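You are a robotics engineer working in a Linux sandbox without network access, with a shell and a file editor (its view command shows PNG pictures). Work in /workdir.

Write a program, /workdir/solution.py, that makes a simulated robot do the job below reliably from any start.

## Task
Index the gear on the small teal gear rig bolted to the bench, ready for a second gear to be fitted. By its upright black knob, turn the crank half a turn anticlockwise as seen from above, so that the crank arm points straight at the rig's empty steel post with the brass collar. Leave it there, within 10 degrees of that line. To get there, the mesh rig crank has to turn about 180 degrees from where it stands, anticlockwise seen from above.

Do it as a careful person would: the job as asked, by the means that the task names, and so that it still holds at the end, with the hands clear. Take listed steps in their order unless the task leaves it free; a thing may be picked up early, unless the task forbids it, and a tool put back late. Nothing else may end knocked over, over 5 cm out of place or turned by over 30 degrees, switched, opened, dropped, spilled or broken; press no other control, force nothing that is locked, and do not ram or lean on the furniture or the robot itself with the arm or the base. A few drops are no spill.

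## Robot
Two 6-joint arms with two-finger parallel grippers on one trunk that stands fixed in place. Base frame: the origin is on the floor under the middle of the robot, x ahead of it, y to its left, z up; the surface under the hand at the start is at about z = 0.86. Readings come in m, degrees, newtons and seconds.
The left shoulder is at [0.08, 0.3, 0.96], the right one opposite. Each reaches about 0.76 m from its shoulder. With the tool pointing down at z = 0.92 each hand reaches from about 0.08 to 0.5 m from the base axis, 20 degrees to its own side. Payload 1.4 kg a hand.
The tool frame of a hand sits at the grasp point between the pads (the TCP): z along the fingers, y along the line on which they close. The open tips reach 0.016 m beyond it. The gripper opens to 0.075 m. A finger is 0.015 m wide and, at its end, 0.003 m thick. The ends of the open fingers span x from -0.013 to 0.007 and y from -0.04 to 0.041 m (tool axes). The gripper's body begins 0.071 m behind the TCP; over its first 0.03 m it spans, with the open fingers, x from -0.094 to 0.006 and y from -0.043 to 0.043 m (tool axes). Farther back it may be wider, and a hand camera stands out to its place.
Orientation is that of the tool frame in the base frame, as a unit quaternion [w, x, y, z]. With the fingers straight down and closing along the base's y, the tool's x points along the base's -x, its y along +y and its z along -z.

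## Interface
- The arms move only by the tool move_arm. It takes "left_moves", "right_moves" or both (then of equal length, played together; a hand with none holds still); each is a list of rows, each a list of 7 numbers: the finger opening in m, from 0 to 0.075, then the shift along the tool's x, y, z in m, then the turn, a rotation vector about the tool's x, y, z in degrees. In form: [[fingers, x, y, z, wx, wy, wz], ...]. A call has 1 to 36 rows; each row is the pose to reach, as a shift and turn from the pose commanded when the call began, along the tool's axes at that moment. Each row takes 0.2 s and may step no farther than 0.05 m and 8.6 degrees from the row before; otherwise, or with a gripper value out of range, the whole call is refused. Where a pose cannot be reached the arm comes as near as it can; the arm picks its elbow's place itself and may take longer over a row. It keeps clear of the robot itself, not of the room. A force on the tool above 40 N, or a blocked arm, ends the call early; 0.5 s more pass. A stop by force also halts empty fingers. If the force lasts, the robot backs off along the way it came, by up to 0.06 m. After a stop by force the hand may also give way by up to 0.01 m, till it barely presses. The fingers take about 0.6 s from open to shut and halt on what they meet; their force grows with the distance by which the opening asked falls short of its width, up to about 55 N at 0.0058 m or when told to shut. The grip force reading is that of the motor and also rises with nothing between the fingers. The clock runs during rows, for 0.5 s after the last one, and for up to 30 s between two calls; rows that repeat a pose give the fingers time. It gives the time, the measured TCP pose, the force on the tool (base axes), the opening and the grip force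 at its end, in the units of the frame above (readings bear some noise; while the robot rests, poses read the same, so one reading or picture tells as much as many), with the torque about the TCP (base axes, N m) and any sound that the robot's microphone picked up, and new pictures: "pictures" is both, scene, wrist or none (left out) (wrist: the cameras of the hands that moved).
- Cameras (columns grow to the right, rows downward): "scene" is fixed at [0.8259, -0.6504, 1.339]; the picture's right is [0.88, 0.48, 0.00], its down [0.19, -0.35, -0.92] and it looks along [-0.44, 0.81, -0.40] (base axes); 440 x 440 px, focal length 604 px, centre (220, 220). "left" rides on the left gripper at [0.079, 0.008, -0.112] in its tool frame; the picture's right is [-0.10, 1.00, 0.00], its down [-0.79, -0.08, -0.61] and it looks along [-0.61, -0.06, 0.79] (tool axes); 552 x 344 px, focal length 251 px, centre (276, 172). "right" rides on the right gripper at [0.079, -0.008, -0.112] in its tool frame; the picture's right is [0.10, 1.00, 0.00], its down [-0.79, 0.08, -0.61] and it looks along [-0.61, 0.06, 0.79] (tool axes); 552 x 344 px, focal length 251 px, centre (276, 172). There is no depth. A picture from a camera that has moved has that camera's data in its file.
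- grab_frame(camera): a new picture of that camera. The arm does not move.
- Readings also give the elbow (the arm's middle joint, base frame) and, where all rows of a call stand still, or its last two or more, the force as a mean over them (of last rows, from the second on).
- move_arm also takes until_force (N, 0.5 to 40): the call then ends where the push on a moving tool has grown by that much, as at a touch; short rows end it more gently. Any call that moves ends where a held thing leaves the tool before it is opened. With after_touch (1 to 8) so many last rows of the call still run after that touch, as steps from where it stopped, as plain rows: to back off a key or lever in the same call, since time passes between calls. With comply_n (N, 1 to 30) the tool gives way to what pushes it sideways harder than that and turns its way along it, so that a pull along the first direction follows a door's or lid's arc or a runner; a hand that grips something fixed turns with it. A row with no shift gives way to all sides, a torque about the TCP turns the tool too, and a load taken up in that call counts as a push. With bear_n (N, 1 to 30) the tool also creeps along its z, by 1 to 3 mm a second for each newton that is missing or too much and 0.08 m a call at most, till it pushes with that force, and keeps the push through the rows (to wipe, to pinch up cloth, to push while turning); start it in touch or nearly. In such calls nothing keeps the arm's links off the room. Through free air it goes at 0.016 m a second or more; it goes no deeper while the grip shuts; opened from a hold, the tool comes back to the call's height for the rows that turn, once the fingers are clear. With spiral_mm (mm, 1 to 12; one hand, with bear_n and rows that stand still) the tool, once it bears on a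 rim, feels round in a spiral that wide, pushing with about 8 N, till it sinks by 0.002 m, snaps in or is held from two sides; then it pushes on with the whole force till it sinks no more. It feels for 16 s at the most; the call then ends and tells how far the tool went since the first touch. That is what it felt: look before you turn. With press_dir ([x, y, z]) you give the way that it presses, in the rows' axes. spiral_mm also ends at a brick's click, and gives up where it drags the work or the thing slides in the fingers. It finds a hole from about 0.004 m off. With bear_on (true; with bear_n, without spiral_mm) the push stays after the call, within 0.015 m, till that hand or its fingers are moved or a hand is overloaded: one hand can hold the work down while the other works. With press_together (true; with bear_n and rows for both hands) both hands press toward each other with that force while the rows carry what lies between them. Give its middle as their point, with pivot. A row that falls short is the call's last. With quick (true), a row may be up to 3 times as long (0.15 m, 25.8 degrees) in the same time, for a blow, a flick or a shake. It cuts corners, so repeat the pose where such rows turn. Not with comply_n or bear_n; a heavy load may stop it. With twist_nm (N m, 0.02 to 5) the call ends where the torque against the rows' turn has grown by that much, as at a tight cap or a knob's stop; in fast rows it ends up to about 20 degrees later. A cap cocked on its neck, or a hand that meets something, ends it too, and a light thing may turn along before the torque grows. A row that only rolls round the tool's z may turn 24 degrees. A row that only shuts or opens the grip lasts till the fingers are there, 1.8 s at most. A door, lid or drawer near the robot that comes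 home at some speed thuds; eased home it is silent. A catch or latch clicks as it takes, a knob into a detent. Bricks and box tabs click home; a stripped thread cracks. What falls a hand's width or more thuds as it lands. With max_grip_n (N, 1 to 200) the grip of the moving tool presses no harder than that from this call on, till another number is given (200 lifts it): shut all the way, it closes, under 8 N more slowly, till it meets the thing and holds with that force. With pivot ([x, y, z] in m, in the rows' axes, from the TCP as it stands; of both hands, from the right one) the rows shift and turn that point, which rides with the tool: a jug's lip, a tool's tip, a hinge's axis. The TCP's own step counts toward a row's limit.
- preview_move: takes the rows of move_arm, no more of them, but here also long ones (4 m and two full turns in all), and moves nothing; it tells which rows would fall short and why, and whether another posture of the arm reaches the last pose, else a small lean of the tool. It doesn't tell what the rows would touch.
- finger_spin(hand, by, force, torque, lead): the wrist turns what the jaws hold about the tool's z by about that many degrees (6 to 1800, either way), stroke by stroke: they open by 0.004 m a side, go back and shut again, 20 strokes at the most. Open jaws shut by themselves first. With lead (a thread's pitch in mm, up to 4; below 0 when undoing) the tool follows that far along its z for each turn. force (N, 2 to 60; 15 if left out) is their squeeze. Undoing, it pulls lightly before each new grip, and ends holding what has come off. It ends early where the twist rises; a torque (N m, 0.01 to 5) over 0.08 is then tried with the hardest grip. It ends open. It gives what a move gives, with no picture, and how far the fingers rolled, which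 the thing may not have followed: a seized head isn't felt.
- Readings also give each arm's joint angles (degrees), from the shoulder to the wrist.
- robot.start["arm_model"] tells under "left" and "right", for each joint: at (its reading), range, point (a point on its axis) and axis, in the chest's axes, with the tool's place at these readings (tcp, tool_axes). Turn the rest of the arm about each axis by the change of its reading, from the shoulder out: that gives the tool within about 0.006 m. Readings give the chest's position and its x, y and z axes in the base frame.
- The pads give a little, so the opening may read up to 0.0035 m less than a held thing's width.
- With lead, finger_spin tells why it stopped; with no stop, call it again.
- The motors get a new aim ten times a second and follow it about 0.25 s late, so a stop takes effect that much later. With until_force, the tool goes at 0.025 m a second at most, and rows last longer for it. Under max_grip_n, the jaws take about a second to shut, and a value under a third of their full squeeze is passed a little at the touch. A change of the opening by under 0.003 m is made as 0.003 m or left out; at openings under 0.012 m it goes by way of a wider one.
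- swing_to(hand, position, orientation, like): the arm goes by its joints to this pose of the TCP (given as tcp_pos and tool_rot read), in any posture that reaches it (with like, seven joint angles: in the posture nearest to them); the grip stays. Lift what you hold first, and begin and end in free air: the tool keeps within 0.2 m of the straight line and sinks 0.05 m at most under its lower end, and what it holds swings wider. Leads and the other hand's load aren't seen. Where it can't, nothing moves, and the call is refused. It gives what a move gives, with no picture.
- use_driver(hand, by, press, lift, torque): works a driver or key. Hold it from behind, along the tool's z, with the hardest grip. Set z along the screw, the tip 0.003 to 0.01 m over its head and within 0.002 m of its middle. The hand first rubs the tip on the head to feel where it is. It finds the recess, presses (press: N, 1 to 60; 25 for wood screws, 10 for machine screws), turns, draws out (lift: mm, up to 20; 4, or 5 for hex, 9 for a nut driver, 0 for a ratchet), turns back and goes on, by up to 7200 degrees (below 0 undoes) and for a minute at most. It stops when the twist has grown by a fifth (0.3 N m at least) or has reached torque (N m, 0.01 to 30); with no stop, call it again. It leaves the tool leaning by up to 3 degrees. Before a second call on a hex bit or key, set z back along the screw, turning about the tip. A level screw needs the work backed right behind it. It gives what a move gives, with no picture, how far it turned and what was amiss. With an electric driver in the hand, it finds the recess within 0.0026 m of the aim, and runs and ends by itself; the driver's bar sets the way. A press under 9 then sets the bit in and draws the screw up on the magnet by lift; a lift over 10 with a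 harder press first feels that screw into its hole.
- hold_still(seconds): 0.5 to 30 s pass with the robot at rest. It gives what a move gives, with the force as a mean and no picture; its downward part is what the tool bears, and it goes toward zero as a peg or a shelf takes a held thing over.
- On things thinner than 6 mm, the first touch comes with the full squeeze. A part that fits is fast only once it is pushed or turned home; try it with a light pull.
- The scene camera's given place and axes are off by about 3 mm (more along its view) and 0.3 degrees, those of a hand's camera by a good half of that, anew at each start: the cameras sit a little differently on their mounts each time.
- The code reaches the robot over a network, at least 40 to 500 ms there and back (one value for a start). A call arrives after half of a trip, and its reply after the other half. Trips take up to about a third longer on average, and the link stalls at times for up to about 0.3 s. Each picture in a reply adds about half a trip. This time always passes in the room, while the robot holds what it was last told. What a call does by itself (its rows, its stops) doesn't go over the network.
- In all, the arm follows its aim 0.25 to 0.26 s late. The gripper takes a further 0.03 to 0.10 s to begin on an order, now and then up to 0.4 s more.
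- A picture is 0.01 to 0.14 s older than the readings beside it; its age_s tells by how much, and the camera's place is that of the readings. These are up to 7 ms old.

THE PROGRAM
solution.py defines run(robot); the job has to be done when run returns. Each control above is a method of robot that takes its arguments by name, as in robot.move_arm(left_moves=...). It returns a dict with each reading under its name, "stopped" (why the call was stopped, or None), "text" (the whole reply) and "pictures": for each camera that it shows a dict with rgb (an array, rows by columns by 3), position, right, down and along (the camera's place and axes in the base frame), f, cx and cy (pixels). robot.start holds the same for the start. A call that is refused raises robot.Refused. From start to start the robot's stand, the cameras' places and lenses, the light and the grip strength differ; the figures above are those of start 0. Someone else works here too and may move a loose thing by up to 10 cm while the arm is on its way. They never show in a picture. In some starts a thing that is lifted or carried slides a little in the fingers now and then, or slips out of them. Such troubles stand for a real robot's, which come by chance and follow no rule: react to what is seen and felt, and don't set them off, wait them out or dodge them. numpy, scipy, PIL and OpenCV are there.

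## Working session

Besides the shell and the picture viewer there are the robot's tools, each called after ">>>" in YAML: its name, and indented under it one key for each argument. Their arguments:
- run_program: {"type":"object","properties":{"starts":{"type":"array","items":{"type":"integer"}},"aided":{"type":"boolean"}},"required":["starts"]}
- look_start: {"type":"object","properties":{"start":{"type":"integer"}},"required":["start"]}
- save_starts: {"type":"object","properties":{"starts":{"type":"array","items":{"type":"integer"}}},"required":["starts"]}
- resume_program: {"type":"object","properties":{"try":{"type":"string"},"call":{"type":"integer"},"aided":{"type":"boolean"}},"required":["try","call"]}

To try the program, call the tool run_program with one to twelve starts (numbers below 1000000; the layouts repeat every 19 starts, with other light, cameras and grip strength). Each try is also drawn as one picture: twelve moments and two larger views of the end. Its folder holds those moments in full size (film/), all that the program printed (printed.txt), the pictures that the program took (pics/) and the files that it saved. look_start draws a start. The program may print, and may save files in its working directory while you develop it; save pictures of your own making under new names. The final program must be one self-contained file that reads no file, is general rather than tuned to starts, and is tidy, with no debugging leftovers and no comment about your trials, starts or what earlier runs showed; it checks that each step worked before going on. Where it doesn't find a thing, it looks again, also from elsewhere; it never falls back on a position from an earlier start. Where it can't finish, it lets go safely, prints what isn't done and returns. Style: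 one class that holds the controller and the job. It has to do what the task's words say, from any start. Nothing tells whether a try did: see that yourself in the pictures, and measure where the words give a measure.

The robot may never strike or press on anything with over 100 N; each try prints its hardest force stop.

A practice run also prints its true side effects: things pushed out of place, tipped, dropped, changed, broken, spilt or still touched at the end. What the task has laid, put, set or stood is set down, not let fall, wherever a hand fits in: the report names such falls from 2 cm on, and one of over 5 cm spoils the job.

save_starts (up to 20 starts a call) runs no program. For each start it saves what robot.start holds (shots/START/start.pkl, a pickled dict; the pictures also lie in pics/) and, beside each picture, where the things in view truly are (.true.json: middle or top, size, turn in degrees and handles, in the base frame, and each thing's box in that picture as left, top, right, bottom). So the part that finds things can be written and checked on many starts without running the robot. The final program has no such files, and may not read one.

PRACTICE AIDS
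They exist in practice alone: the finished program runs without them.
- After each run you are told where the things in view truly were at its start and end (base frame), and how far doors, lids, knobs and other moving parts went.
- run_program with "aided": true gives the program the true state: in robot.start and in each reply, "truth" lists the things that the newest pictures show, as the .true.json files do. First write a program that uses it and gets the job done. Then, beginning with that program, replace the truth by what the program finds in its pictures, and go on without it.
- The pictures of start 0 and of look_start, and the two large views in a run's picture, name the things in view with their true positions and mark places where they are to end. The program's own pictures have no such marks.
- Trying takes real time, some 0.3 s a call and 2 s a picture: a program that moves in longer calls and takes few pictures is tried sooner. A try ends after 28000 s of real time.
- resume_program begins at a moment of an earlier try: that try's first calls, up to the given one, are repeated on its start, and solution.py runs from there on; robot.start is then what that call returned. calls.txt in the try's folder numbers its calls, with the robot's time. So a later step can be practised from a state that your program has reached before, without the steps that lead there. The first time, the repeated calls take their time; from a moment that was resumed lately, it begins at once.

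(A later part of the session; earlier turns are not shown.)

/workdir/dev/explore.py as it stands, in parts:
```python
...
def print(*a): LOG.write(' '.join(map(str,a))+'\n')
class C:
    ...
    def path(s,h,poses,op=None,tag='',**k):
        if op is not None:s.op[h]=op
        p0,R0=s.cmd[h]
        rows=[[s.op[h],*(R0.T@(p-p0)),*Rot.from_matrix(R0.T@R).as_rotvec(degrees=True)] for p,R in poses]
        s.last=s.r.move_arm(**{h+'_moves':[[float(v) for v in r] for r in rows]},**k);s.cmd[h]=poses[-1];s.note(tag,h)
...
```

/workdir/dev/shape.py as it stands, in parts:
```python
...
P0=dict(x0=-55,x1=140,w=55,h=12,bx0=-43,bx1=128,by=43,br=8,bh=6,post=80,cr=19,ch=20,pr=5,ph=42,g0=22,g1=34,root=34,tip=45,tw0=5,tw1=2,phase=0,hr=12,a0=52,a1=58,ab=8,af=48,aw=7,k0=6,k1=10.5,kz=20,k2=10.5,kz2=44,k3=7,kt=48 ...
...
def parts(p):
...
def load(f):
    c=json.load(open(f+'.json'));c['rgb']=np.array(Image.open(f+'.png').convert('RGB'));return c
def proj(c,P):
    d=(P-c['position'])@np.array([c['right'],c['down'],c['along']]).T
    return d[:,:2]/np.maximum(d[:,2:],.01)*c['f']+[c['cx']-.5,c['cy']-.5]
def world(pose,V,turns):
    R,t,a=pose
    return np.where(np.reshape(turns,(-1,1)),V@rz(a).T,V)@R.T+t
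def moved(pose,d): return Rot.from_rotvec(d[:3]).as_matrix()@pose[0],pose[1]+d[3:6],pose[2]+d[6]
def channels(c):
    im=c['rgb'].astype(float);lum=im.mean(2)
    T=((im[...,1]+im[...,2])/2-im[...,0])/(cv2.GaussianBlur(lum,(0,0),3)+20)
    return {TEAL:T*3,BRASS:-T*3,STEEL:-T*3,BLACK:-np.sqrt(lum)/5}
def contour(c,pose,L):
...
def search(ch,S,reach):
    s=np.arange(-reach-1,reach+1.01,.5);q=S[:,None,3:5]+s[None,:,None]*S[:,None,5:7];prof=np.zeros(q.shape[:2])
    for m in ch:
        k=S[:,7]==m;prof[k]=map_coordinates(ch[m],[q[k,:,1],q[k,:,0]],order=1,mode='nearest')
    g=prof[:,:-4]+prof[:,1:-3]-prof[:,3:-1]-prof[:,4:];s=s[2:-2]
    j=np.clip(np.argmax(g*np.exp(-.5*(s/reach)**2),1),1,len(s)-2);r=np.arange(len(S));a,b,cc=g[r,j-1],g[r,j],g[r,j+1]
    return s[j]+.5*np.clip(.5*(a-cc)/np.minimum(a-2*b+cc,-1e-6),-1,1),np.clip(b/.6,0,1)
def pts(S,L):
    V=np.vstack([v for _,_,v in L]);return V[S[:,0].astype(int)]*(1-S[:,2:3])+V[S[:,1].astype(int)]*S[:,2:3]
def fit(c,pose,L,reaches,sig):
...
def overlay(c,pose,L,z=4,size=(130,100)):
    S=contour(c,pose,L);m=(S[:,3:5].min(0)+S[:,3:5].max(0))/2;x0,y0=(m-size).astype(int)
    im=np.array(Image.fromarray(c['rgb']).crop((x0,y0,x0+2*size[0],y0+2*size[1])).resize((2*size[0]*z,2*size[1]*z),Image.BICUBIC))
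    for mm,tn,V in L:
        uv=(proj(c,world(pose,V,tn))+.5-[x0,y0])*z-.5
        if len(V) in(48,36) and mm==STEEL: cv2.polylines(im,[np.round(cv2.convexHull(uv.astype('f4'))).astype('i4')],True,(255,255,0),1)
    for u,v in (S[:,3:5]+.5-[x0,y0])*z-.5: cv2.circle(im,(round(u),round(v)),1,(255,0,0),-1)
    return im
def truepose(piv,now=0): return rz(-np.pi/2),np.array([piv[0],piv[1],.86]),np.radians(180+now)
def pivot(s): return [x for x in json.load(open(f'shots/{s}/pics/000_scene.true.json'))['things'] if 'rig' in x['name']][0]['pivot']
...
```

View /tmp/m.png

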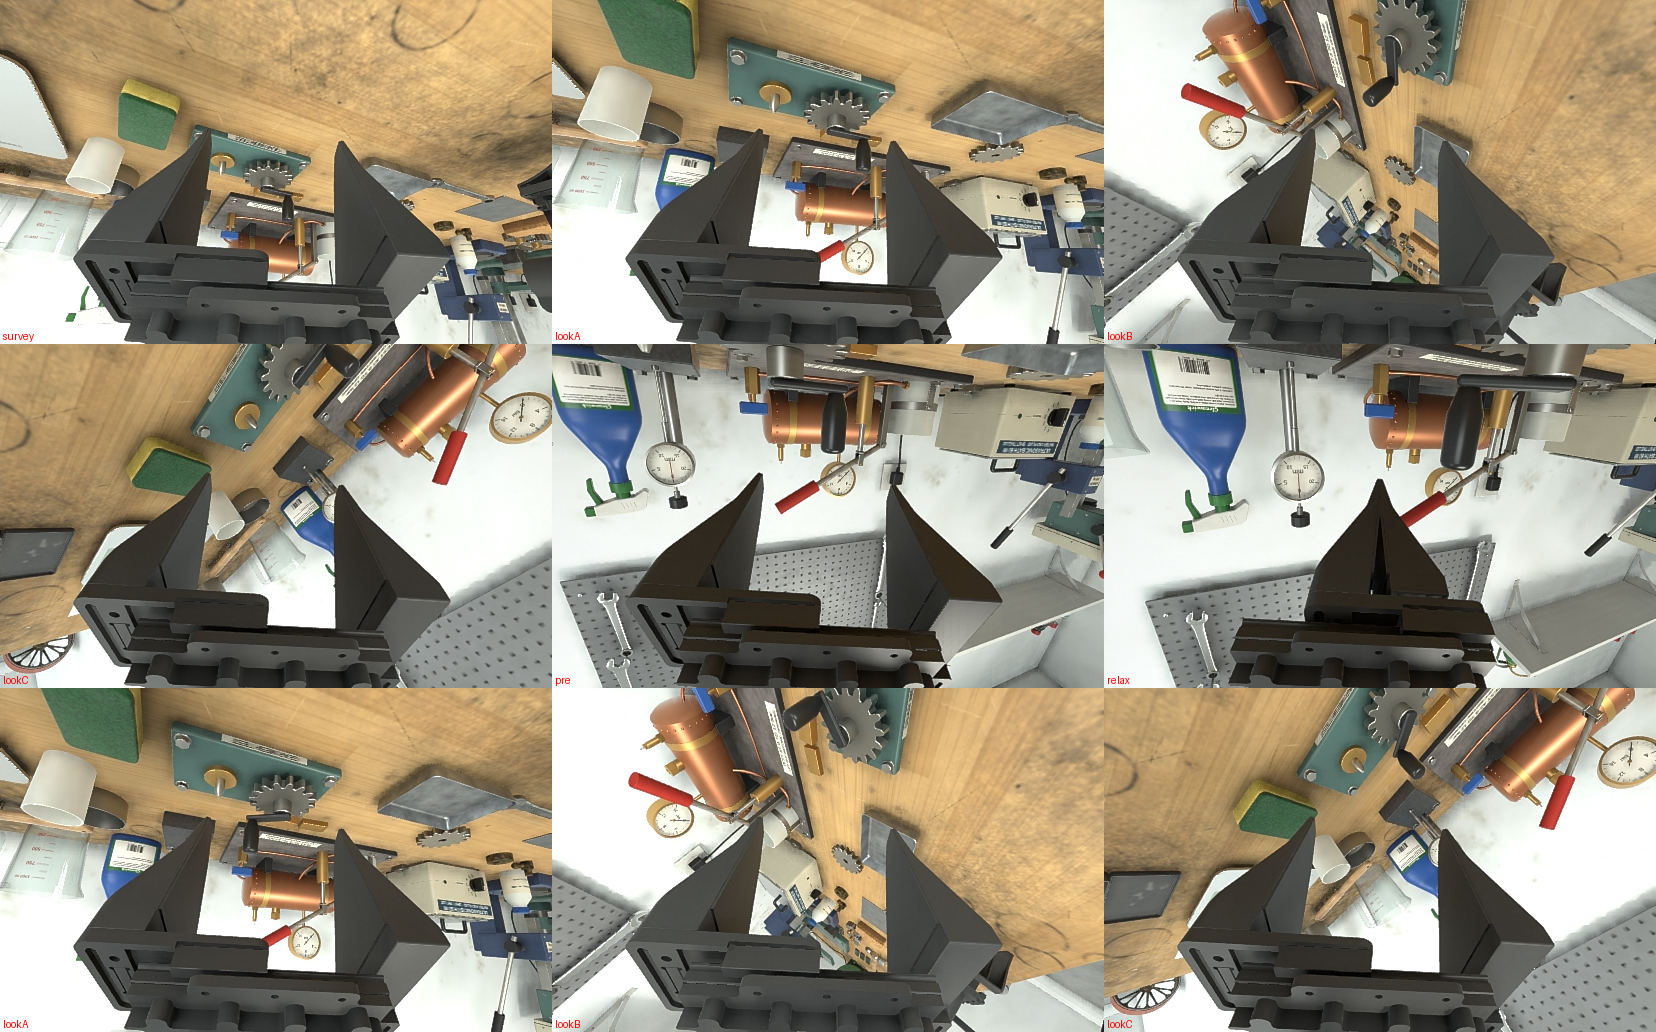

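```bash
cd /workdir; cat > dev/data.py <<'E'
import pickle,glob,numpy as np
from scipy.spatial.transform import Rotation as Rot
def frames(runs,tags=None):
    for f in sorted(sum((glob.glob(f'/workdir/runs/{r}_start*/log.pkl') for r in runs),[])):
        tr=None
        for t,h,d in pickle.load(open(f,'rb')):
            T=[x for x in d.get('truth',[]) if 'rig' in x['name']];tr=T[0] if T else tr
            if h in d.get('pictures',{}) and (tags is None or t in tags):
                c=dict(d['pictures'][h]);w,x,y,z=d[h+'_tool_rot']
                c.update(name=f.split('/')[-2][:3]+'_'+f.split('/')[-2][9:]+' '+t,tag=t,tcp=np.array(d[h+'_tcp_pos']),tool=Rot.from_quat([x,y,z,w]).as_matrix(),opening=d[h+'_opening'],now=tr['now'],pivot=tr['pivot'])
                yield c
E
cat > dev/t1.py <<'E'
import sys;sys.path.insert(0,'dev')
from shape import *;from data import frames
F=list(frames(['007','002'],['lookA','v1','v2']))
def mask(c):
    m=np.zeros(c['rgb'].shape[:2],np.uint8);o=c['opening']/2
    for s in(-1,1):
        V=np.array([[.004,o,.016],[.004,o+.003,.016],[-.006,o,.016],[.007,o+.005,-.012],[.007,o+.025,-.064],[.007,o,-.064],[-.07,o,-.064],[-.07,o+.025,-.064]])*[1,s,1]
        cv2.fillConvexPoly(m,cv2.convexHull(np.round(proj(c,V@c['tool'].T+c['tcp'])).astype('i4')),1)
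    V=np.array([[x,y,z] for x in(.007,-.09) for y in(-.06,.06) for z in(-.064,-.1)])
    cv2.fillConvexPoly(m,cv2.convexHull(np.round(proj(c,V@c['tool'].T+c['tcp'])).astype('i4')),1)
    return m
if __name__=='__main__':
  ims=[]
  for c in F[::3][:6]:
    im=c['rgb'].copy();cv2.drawContours(im,cv2.findContours(mask(c),cv2.RETR_LIST,cv2.CHAIN_APPROX_NONE)[0],-1,(255,0,0),1)
    for u,v in contour(c,truepose(c['pivot'],c['now']),parts(P0))[:,3:5]: im[round(v),round(u)]=(255,255,0)
    ims.append(im)
  Image.fromarray(np.vstack([np.hstack(ims[:3]),np.hstack(ims[3:])])).save('/tmp/m.png')
  for s in range(19):
    c=load(f'shots/{s}/pics/000_scene');P=world(truepose(pivot(s)),np.array([[.08,.035,.012],[.08,-.035,.012],[.115,0,.012],[.05,.04,.012]]),0)
    uv=proj(c,P);b=cv2.blur(c['rgb'],(3,3));print(s,[tuple(int(x) for x in b[int(v),int(u)]) for u,v in uv if 0<u<439 and 0<v<439][:2],end='; ')
E
python3 dev/t1.py
```

```text
0 [(94, 124, 122), (106, 136, 133)]; 1 [(71, 97, 100), (76, 102, 105)]; 2 [(99, 127, 118), (99, 123, 114)]; 3 [(86, 113, 108), (91, 117, 112)]; 4 [(92, 116, 108), (106, 131, 123)]; 5 [(117, 114, 103), (95, 105, 94)]; 6 [(80, 114, 112), (79, 113, 111)]; 7 [(83, 111, 107), (86, 115, 110)]; 8 [(58, 61, 61), (59, 62, 63)]; 9 [(82, 82, 77), (64, 76, 73)]; 10 [(40, 34, 25), (76, 96, 87)]; 11 [(107, 140, 135), (119, 151, 148)]; 12 [(80, 92, 81), (75, 91, 82)]; 13 [(91, 119, 116), (97, 125, 122)]; 14 [(84, 103, 95), (86, 104, 96)]; 15 [(76, 105, 105), (73, 99, 99)]; 16 [(89, 119, 109), (89, 117, 107)]; 17 [(94, 129, 128), (96, 128, 129)]; 18 [(69, 69, 63), (133, 120, 87)]; 
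```

View /tmp/m.png

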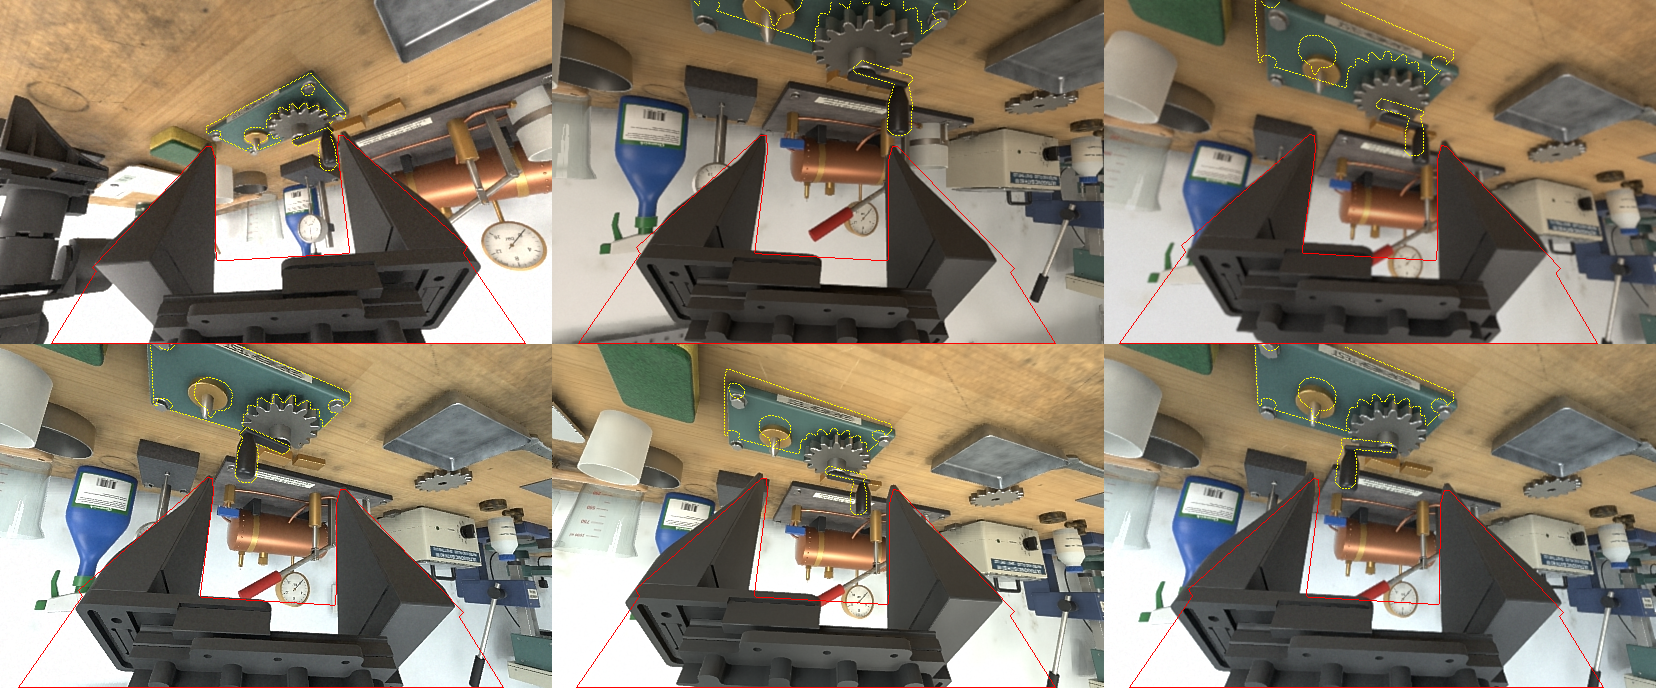

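```bash
cd /workdir; cat > dev/t2.py <<'E'
import sys;sys.path.insert(0,'dev')
from shape import *;from data import frames
from t1 import mask
np.set_printoptions(precision=2,suppress=True,linewidth=160)
sig=np.array([.1,.1,.2,.04,.04,.03,.2])
L=parts(P0);D=[]
for s in(0,1,2,3,4,6,7,11,13,14,15,16,17):
    c=load(f'shots/{s}/pics/000_scene');c.update(pivot=pivot(s),now=0,name=f'scene{s}');D.append(c)
for c in frames(['007','002'],['lookA','lookB','lookC','survey','v1','v2','v3','v4']):
    c['mask']=cv2.dilate(mask(c),np.ones((17,17),np.uint8))>0;D.append(c)
def score(c,pose,L):
    S=contour(c,pose,L);d,w=search(channels(c),S,2);return np.mean((np.abs(d)<1)*w)
poses=[]
for c in D:
    best=[]
    for dy in((0,) if 'mask' not in c else(0,-.04,.04)):
        p=truepose(c['pivot'],c['now']);p=(p[0],p[1]+np.array(c['down'])*dy*.25,p[2])
        p=fit(c,p,L,(14,10,7,5,3,2,2),sig*[1,1,1,1,1,1,1e-3]);best.append((score(c,p,L),p))
    poses.append(max(best,key=lambda x:x[0]))
print(np.array([s for s,p in poses]))
keep=[i for i,(s,p) in enumerate(poses) if s>.45];D=[D[i] for i in keep];poses=[poses[i][1] for i in keep];print(len(D))
P=dict(P0);free='x0 x1 w h bx0 bx1 by br bh cr ch post ph pr g0 root tip tw1 phase a0 a1 ab af aw k0 k1 kz k2 k3 kt'.split()
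for it in range(7):
    L=parts(P);Ls=[parts({**P,k:P[k]+.05}) for k in free];n=len(free);H=np.eye(n)/1.5**2*20;g=np.array([(P0[k]-P[k]) for k in free])/4**2*20
    for i,c in enumerate(D):
        poses[i]=pose=fit(c,poses[i],L,(2,),sig*[1,1,1,1,1,1,1e-3]);S=contour(c,pose,L);d,w=search(channels(c),S,3 if it<3 else 2)
        def r(p,L): return ((proj(c,world(p,pts(S,L),S[:,8]))-S[:,3:5])*S[:,5:7]).sum(1)
        r0=r(pose,L);Jp=np.array([(r(moved(pose,e*1e-5),L)-r0)/1e-5 for e in np.eye(7)[:6]]).T;Js=np.array([(r(pose,l)-r0)/.05 for l in Ls]).T
        w=w/(1+(d/1.)**2);A=np.linalg.inv((Jp.T*w)@Jp+np.diag(1/sig[:6]**2));B=(Js.T*w)@Jp
        H+=(Js.T*w)@Js-B@A@B.T;g+=(Js.T*w)@(d-r0)-B@A@((Jp.T*w)@(d-r0))
    k=free.index('post');H[k,k]+=1e5
    for k,v in zip(free,np.linalg.solve(H,g)):P[k]+=v
print({k:round(float(v),1) for k,v in P.items()});L=parts(P)
print(np.array([score(c,p,L) for c,p in zip(D,poses)]))
print('scene offsets',np.mean([(p[1]-truepose(c['pivot'])[1])*1000 for c,p in zip(D,poses) if 'mask' not in c],0))
pickle.dump(P,open('dev/P.pkl','wb'))
ims=[overlay(c,p,L,2,(125,100)) for c,p in list(zip(D,poses))[10::7][:6]]
Image.fromarray(np.vstack([np.hstack(ims[:3]),np.hstack(ims[3:])])).save('/tmp/m.png')
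E
time python3 dev/t2.py
```

```text
[0.7  0.74 0.7  0.66 0.62 0.73 0.74 0.69 0.68 0.64 0.76 0.66 0.66 0.72 0.63 0.59 0.64 0.64 0.55 0.57 0.57 0.77 0.73 0.7  0.68 0.72 0.38 0.67 0.64 0.54 0.57
 0.58 0.52 0.29 0.57 0.78 0.59 0.68 0.68 0.62 0.7  0.73 0.67 0.63 0.67 0.62 0.65 0.55 0.62 0.77 0.69 0.68 0.69 0.66 0.66 0.71 0.74 0.56 0.65 0.63 0.52 0.57
 0.6 ]
61
{'x0': -56.0, 'x1': 136.0, 'w': 52.9, 'h': 13.9, 'bx0': -44.9, 'bx1': 125.0, 'by': 43.0, 'br': 8.8, 'bh': 5.6, 'post': 80.0, 'cr': 18.9, 'ch': 22.1, 'pr': 6.6, 'ph': 46.1, 'g0': 22.7, 'g1': 34.0, 'root': 34.5, 'tip': 43.5, 'tw0': 5.0, 'tw1': 1.6, 'phase': -0.4, 'hr': 12.0, 'a0': 51.2, 'a1': 56.3, 'ab': 10.6, 'af': 46.4, 'aw': 7.6, 'k0': 5.5, 'k1': 9.9, 'kz': 17.2, 'k2': 8.9, 'kz2': 44.0, 'k3': 5.4, 'kt': 45.2}
[0.79 0.82 0.81 0.8  0.71 0.84 0.82 0.82 0.79 0.7  0.82 0.78 0.77 0.84 0.77 0.78 0.75 0.8  0.81 0.69 0.72 0.91 0.88 0.81 0.85 0.83 0.84 0.76 0.7  0.7  0.71
 0.67 0.7  0.9  0.82 0.83 0.83 0.84 0.8  0.86 0.78 0.81 0.82 0.77 0.78 0.76 0.77 0.85 0.88 0.84 0.82 0.8  0.74 0.89 0.83 0.79 0.79 0.75 0.72 0.64 0.78]
scene offsets [  1.4  -18.31  12.18]
real	0m17.132s
user	0m16.715s
sys	0m0.516s
```

View /tmp/m.png

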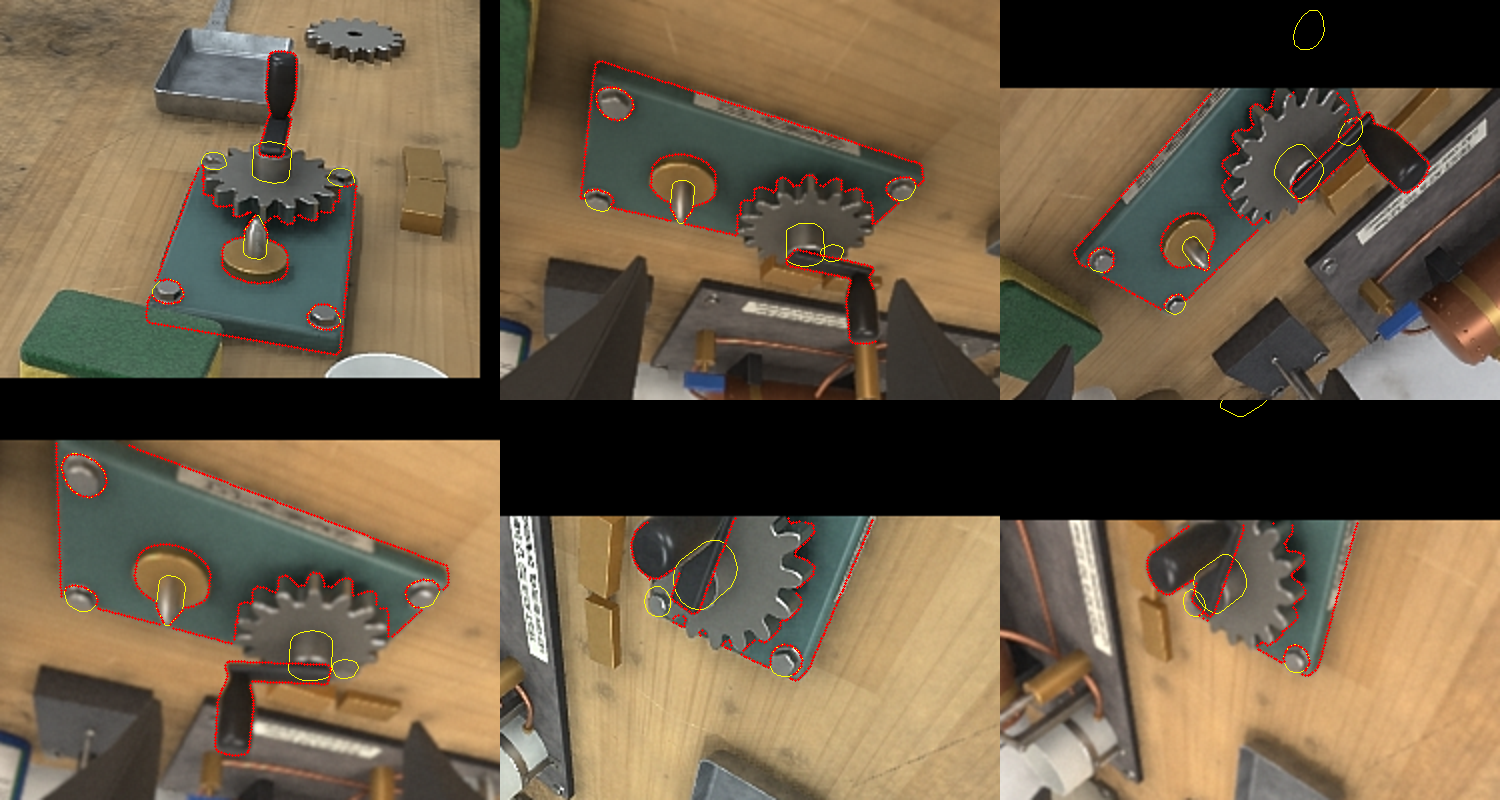

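```bash
cd /workdir; ls; ls dev runs; cat dev/shape.py; cat dev/t1.py; cat dev/data.py
```

```text
dev
pics
runs
shots
solution.py
start0
dev:
P.pkl
data.py
explore.py
kin.py
mont.py
shape.py
stiff.py
t1.py
t2.py

runs:
002_start0
003_start0
003_start1
004_start0
004_start1
005_start0
005_start1
005_start2
006_start1
006_start2
007_start1
007_start12
007_start3
007_start4
007_start5
007_start9
import numpy as np, cv2, json, pickle
from PIL import Image
from scipy.spatial.transform import Rotation as Rot
from scipy.ndimage import map_coordinates
from scipy.optimize import least_squares
TEAL,BRASS,STEEL,BLACK,HAND=1,2,3,4,5
P0=dict(x0=-55,x1=140,w=55,h=12,bx0=-43,bx1=128,by=43,br=8,bh=6,post=80,cr=19,ch=20,pr=5,ph=42,g0=22,g1=34,root=34,tip=45,tw0=5,tw1=2,phase=0,hr=12,a0=52,a1=58,ab=8,af=48,aw=7,k0=6,k1=10.5,kz=20,k2=10.5,kz2=44,k3=7,kt=48)
def lathe(x,y,prof,n=24):
    a=np.arange(n)*2*np.pi/n
    return np.array([[x+r*np.cos(t),y+r*np.sin(t),z] for r,z in prof for t in a])
def box(x0,x1,w,z0,z1,c=1.):
    return np.array([[x,y,z] for xs,ys,zs in(((x0,x1),(-w+c,w-c),(z0+c,z1-c)),((x0+c,x1-c),(-w,w),(z0+c,z1-c)),((x0+c,x1-c),(-w+c,w-c),(z0,z1))) for x in xs for y in ys for z in zs])
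def rz(a): return Rot.from_euler('z',a).as_matrix()
def parts(p):
    class o: pass
    o.__dict__;[setattr(o,k,v) for k,v in p.items()]
    L=[(TEAL,0,box(o.x0,o.x1,o.w,0,o.h,2))]
    L+=[(STEEL,0,lathe(x,y,[(o.br,o.h),(o.br,o.h+1.5),(o.br-2,o.h+o.bh)],12)) for x in(o.bx0,o.bx1) for y in(-o.by,o.by)]
    L+=[(BRASS,0,lathe(o.post,0,[(o.cr,o.h),(o.cr,o.ch)])),(STEEL,0,lathe(o.post,0,[(o.pr,o.ch),(o.pr,o.ph-10),(1.5,o.ph)],12))]
    L+=[(STEEL,1,lathe(0,0,[(o.root,o.g0),(o.root,o.g1)],32))]
    T=np.array([[r,s*w,z] for r,w in((o.root-1,o.tw0),(40,3.8),(o.tip,o.tw1)) for s in(-1,1) for z in(o.g0,o.g1)])
    L+=[(STEEL,1,T@rz(np.radians(o.phase+22.5*i)).T) for i in range(16)]
    L+=[(STEEL,1,lathe(0,0,[(o.hr,o.g1),(o.hr,o.a0)])),(BLACK,1,box(-o.ab,o.af,o.aw,o.a0,o.a1,1.5))]
    L+=[(BLACK,1,lathe(40,0,[(o.k0,o.a1),(o.k1,o.a1+o.kz),(o.k2,o.a1+o.kz2),(o.k3,o.a1+o.kt)]))]
    return [(m,t,v/1000) for m,t,v in L]
def load(f):
    c=json.load(open(f+'.json'));c['rgb']=np.array(Image.open(f+'.png').convert('RGB'));return c
def proj(c,P):
    d=(P-c['position'])@np.array([c['right'],c['down'],c['along']]).T
    return d[:,:2]/np.maximum(d[:,2:],.01)*c['f']+[c['cx']-.5,c['cy']-.5]
def world(pose,V,turns):
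    R,t,a=pose
    return np.where(np.reshape(turns,(-1,1)),V@rz(a).T,V)@R.T+t
def moved(pose,d): return Rot.from_rotvec(d[:3]).as_matrix()@pose[0],pose[1]+d[3:6],pose[2]+d[6]
def channels(c):
    im=c['rgb'].astype(float);lum=im.mean(2)
    T=((im[...,1]+im[...,2])/2-im[...,0])/(cv2.GaussianBlur(lum,(0,0),3)+20)
    return {TEAL:T*3,BRASS:-T*3,STEEL:-T*3,BLACK:-np.sqrt(lum)/5}
def contour(c,pose,L):
    H,W=c['rgb'].shape[:2];lab=np.zeros((H,W),np.uint8);S=[];off=0
    for m,tn,V in L:
        uv=proj(c,world(pose,V,tn));h=cv2.convexHull(uv.astype('f4'),returnPoints=False)[:,0]
        cv2.fillConvexPoly(lab,np.round(uv[h]*16).astype('i4'),m,shift=4)
        h2=np.roll(h,-1);e=uv[h2]-uv[h];ln=np.hypot(*e.T)+1e-9;cum=np.r_[0,np.cumsum(ln)]
        s=np.arange(.7,cum[-1],1.5);k=np.searchsorted(cum,s)-1;lam=(s-cum[k])/ln[k]
        S.append(np.c_[off+h[k],off+h2[k],lam,uv[h[k]]+lam[:,None]*e[k],e[k,1]/ln[k],-e[k,0]/ln[k],np.full(len(s),m),np.full(len(s),tn)]);off+=len(V)
    if 'mask' in c: lab[c['mask']]=HAND
    S=np.vstack(S)
    def at(d):
        q=S[:,3:5]+d*S[:,5:7];return map_coordinates(lab,q.T[::-1],order=0,cval=HAND)
    i,o1,o2=at(-1),at(1.3),at(2.5);m=S[:,7]
    ok=(i==m)&(o1<m)&(o2<m)&((m==BLACK)|((o1==(m!=TEAL))&(o2==o1)))
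    return S[ok]
def search(ch,S,reach):
    s=np.arange(-reach-1,reach+1.01,.5);q=S[:,None,3:5]+s[None,:,None]*S[:,None,5:7];prof=np.zeros(q.shape[:2])
    for m in ch:
        k=S[:,7]==m;prof[k]=map_coordinates(ch[m],[q[k,:,1],q[k,:,0]],order=1,mode='nearest')
    g=prof[:,:-4]+prof[:,1:-3]-prof[:,3:-1]-prof[:,4:];s=s[2:-2]
    j=np.clip(np.argmax(g*np.exp(-.5*(s/reach)**2),1),1,len(s)-2);r=np.arange(len(S));a,b,cc=g[r,j-1],g[r,j],g[r,j+1]
    return s[j]+.5*np.clip(.5*(a-cc)/np.minimum(a-2*b+cc,-1e-6),-1,1),np.clip(b/.6,0,1)
def pts(S,L):
    V=np.vstack([v for _,_,v in L]);return V[S[:,0].astype(int)]*(1-S[:,2:3])+V[S[:,1].astype(int)]*S[:,2:3]
def fit(c,pose,L,reaches,sig):
    ch=channels(c);tot=np.zeros(7)
    for reach in reaches:
        S=contour(c,pose,L);d,w=search(ch,S,reach);X=pts(S,L)
        J=np.array([((proj(c,world(moved(pose,e*1e-5),X,S[:,8]))-S[:,3:5])*S[:,5:7]).sum(1) for e in np.eye(7)]).T
        J0=((proj(c,world(pose,X,S[:,8]))-S[:,3:5])*S[:,5:7]).sum(1);J=(J-J0[:,None])/1e-5;d=d-J0
        x=np.zeros(7)
        for it in range(6):
            ww=w/(1+((d-J@x)/(reach/(2 if it<2 else 4)))**2)/reach
            x=np.linalg.solve((J.T*ww)@J+np.diag(1/sig**2),(J.T*ww)@d-tot/sig**2)
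        pose=moved(pose,x);tot+=x
    return pose
def overlay(c,pose,L,z=4,size=(130,100)):
    S=contour(c,pose,L);m=(S[:,3:5].min(0)+S[:,3:5].max(0))/2;x0,y0=(m-size).astype(int)
    im=np.array(Image.fromarray(c['rgb']).crop((x0,y0,x0+2*size[0],y0+2*size[1])).resize((2*size[0]*z,2*size[1]*z),Image.BICUBIC))
    for mm,tn,V in L:
        uv=(proj(c,world(pose,V,tn))+.5-[x0,y0])*z-.5
        if len(V) in(48,36) and mm==STEEL: cv2.polylines(im,[np.round(cv2.convexHull(uv.astype('f4'))).astype('i4')],True,(255,255,0),1)
    for u,v in (S[:,3:5]+.5-[x0,y0])*z-.5: cv2.circle(im,(round(u),round(v)),1,(255,0,0),-1)
    return im
def truepose(piv,now=0): return rz(-np.pi/2),np.array([piv[0],piv[1],.86]),np.radians(180+now)
def pivot(s): return [x for x in json.load(open(f'shots/{s}/pics/000_scene.true.json'))['things'] if 'rig' in x['name']][0]['pivot']
if __name__=='__main__':
    L=parts(P0);ims=[]
    for s in(0,4,11,15):
        c=load(f'shots/{s}/pics/000_scene');ims.append(overlay(c,truepose(pivot(s)),L,3,(100,90)))
    Image.fromarray(np.vstack([np.hstack(ims[:2]),np.hstack(ims[2:])])).save('/tmp/m.png')
import sys;sys.path.insert(0,'dev')
from shape import *;from data import frames
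F=list(frames(['007','002'],['lookA','v1','v2']))
def mask(c):
    m=np.zeros(c['rgb'].shape[:2],np.uint8);o=c['opening']/2
    for s in(-1,1):
        V=np.array([[.004,o,.016],[.004,o+.003,.016],[-.006,o,.016],[.007,o+.005,-.012],[.007,o+.025,-.064],[.007,o,-.064],[-.07,o,-.064],[-.07,o+.025,-.064]])*[1,s,1]
        cv2.fillConvexPoly(m,cv2.convexHull(np.round(proj(c,V@c['tool'].T+c['tcp'])).astype('i4')),1)
    V=np.array([[x,y,z] for x in(.007,-.09) for y in(-.06,.06) for z in(-.064,-.1)])
    cv2.fillConvexPoly(m,cv2.convexHull(np.round(proj(c,V@c['tool'].T+c['tcp'])).astype('i4')),1)
    return m
if __name__=='__main__':
  ims=[]
  for c in F[::3][:6]:
    im=c['rgb'].copy();cv2.drawContours(im,cv2.findContours(mask(c),cv2.RETR_LIST,cv2.CHAIN_APPROX_NONE)[0],-1,(255,0,0),1)
    for u,v in contour(c,truepose(c['pivot'],c['now']),parts(P0))[:,3:5]: im[round(v),round(u)]=(255,255,0)
    ims.append(im)
  Image.fromarray(np.vstack([np.hstack(ims[:3]),np.hstack(ims[3:])])).save('/tmp/m.png')
  for s in range(19):
    c=load(f'shots/{s}/pics/000_scene');P=world(truepose(pivot(s)),np.array([[.08,.035,.012],[.08,-.035,.012],[.115,0,.012],[.05,.04,.012]]),0)
    uv=proj(c,P);b=cv2.blur(c['rgb'],(3,3));print(s,[tuple(int(x) for x in b[int(v),int(u)]) for u,v in uv if 0<u<439 and 0<v<439][:2],end='; ')
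import pickle,glob,numpy as np
from scipy.spatial.transform import Rotation as Rot
def frames(runs,tags=None):
    for f in sorted(sum((glob.glob(f'/workdir/runs/{r}_start*/log.pkl') for r in runs),[])):
        tr=None
        for t,h,d in pickle.load(open(f,'rb')):
            T=[x for x in d.get('truth',[]) if 'rig' in x['name']];tr=T[0] if T else tr
            if h in d.get('pictures',{}) and (tags is None or t in tags):
                c=dict(d['pictures'][h]);w,x,y,z=d[h+'_tool_rot']
                c.update(name=f.split('/')[-2][:3]+'_'+f.split('/')[-2][9:]+' '+t,tag=t,tcp=np.array(d[h+'_tcp_pos']),tool=Rot.from_quat([x,y,z,w]).as_matrix(),opening=d[h+'_opening'],now=tr['now'],pivot=tr['pivot'])
                yield c
```

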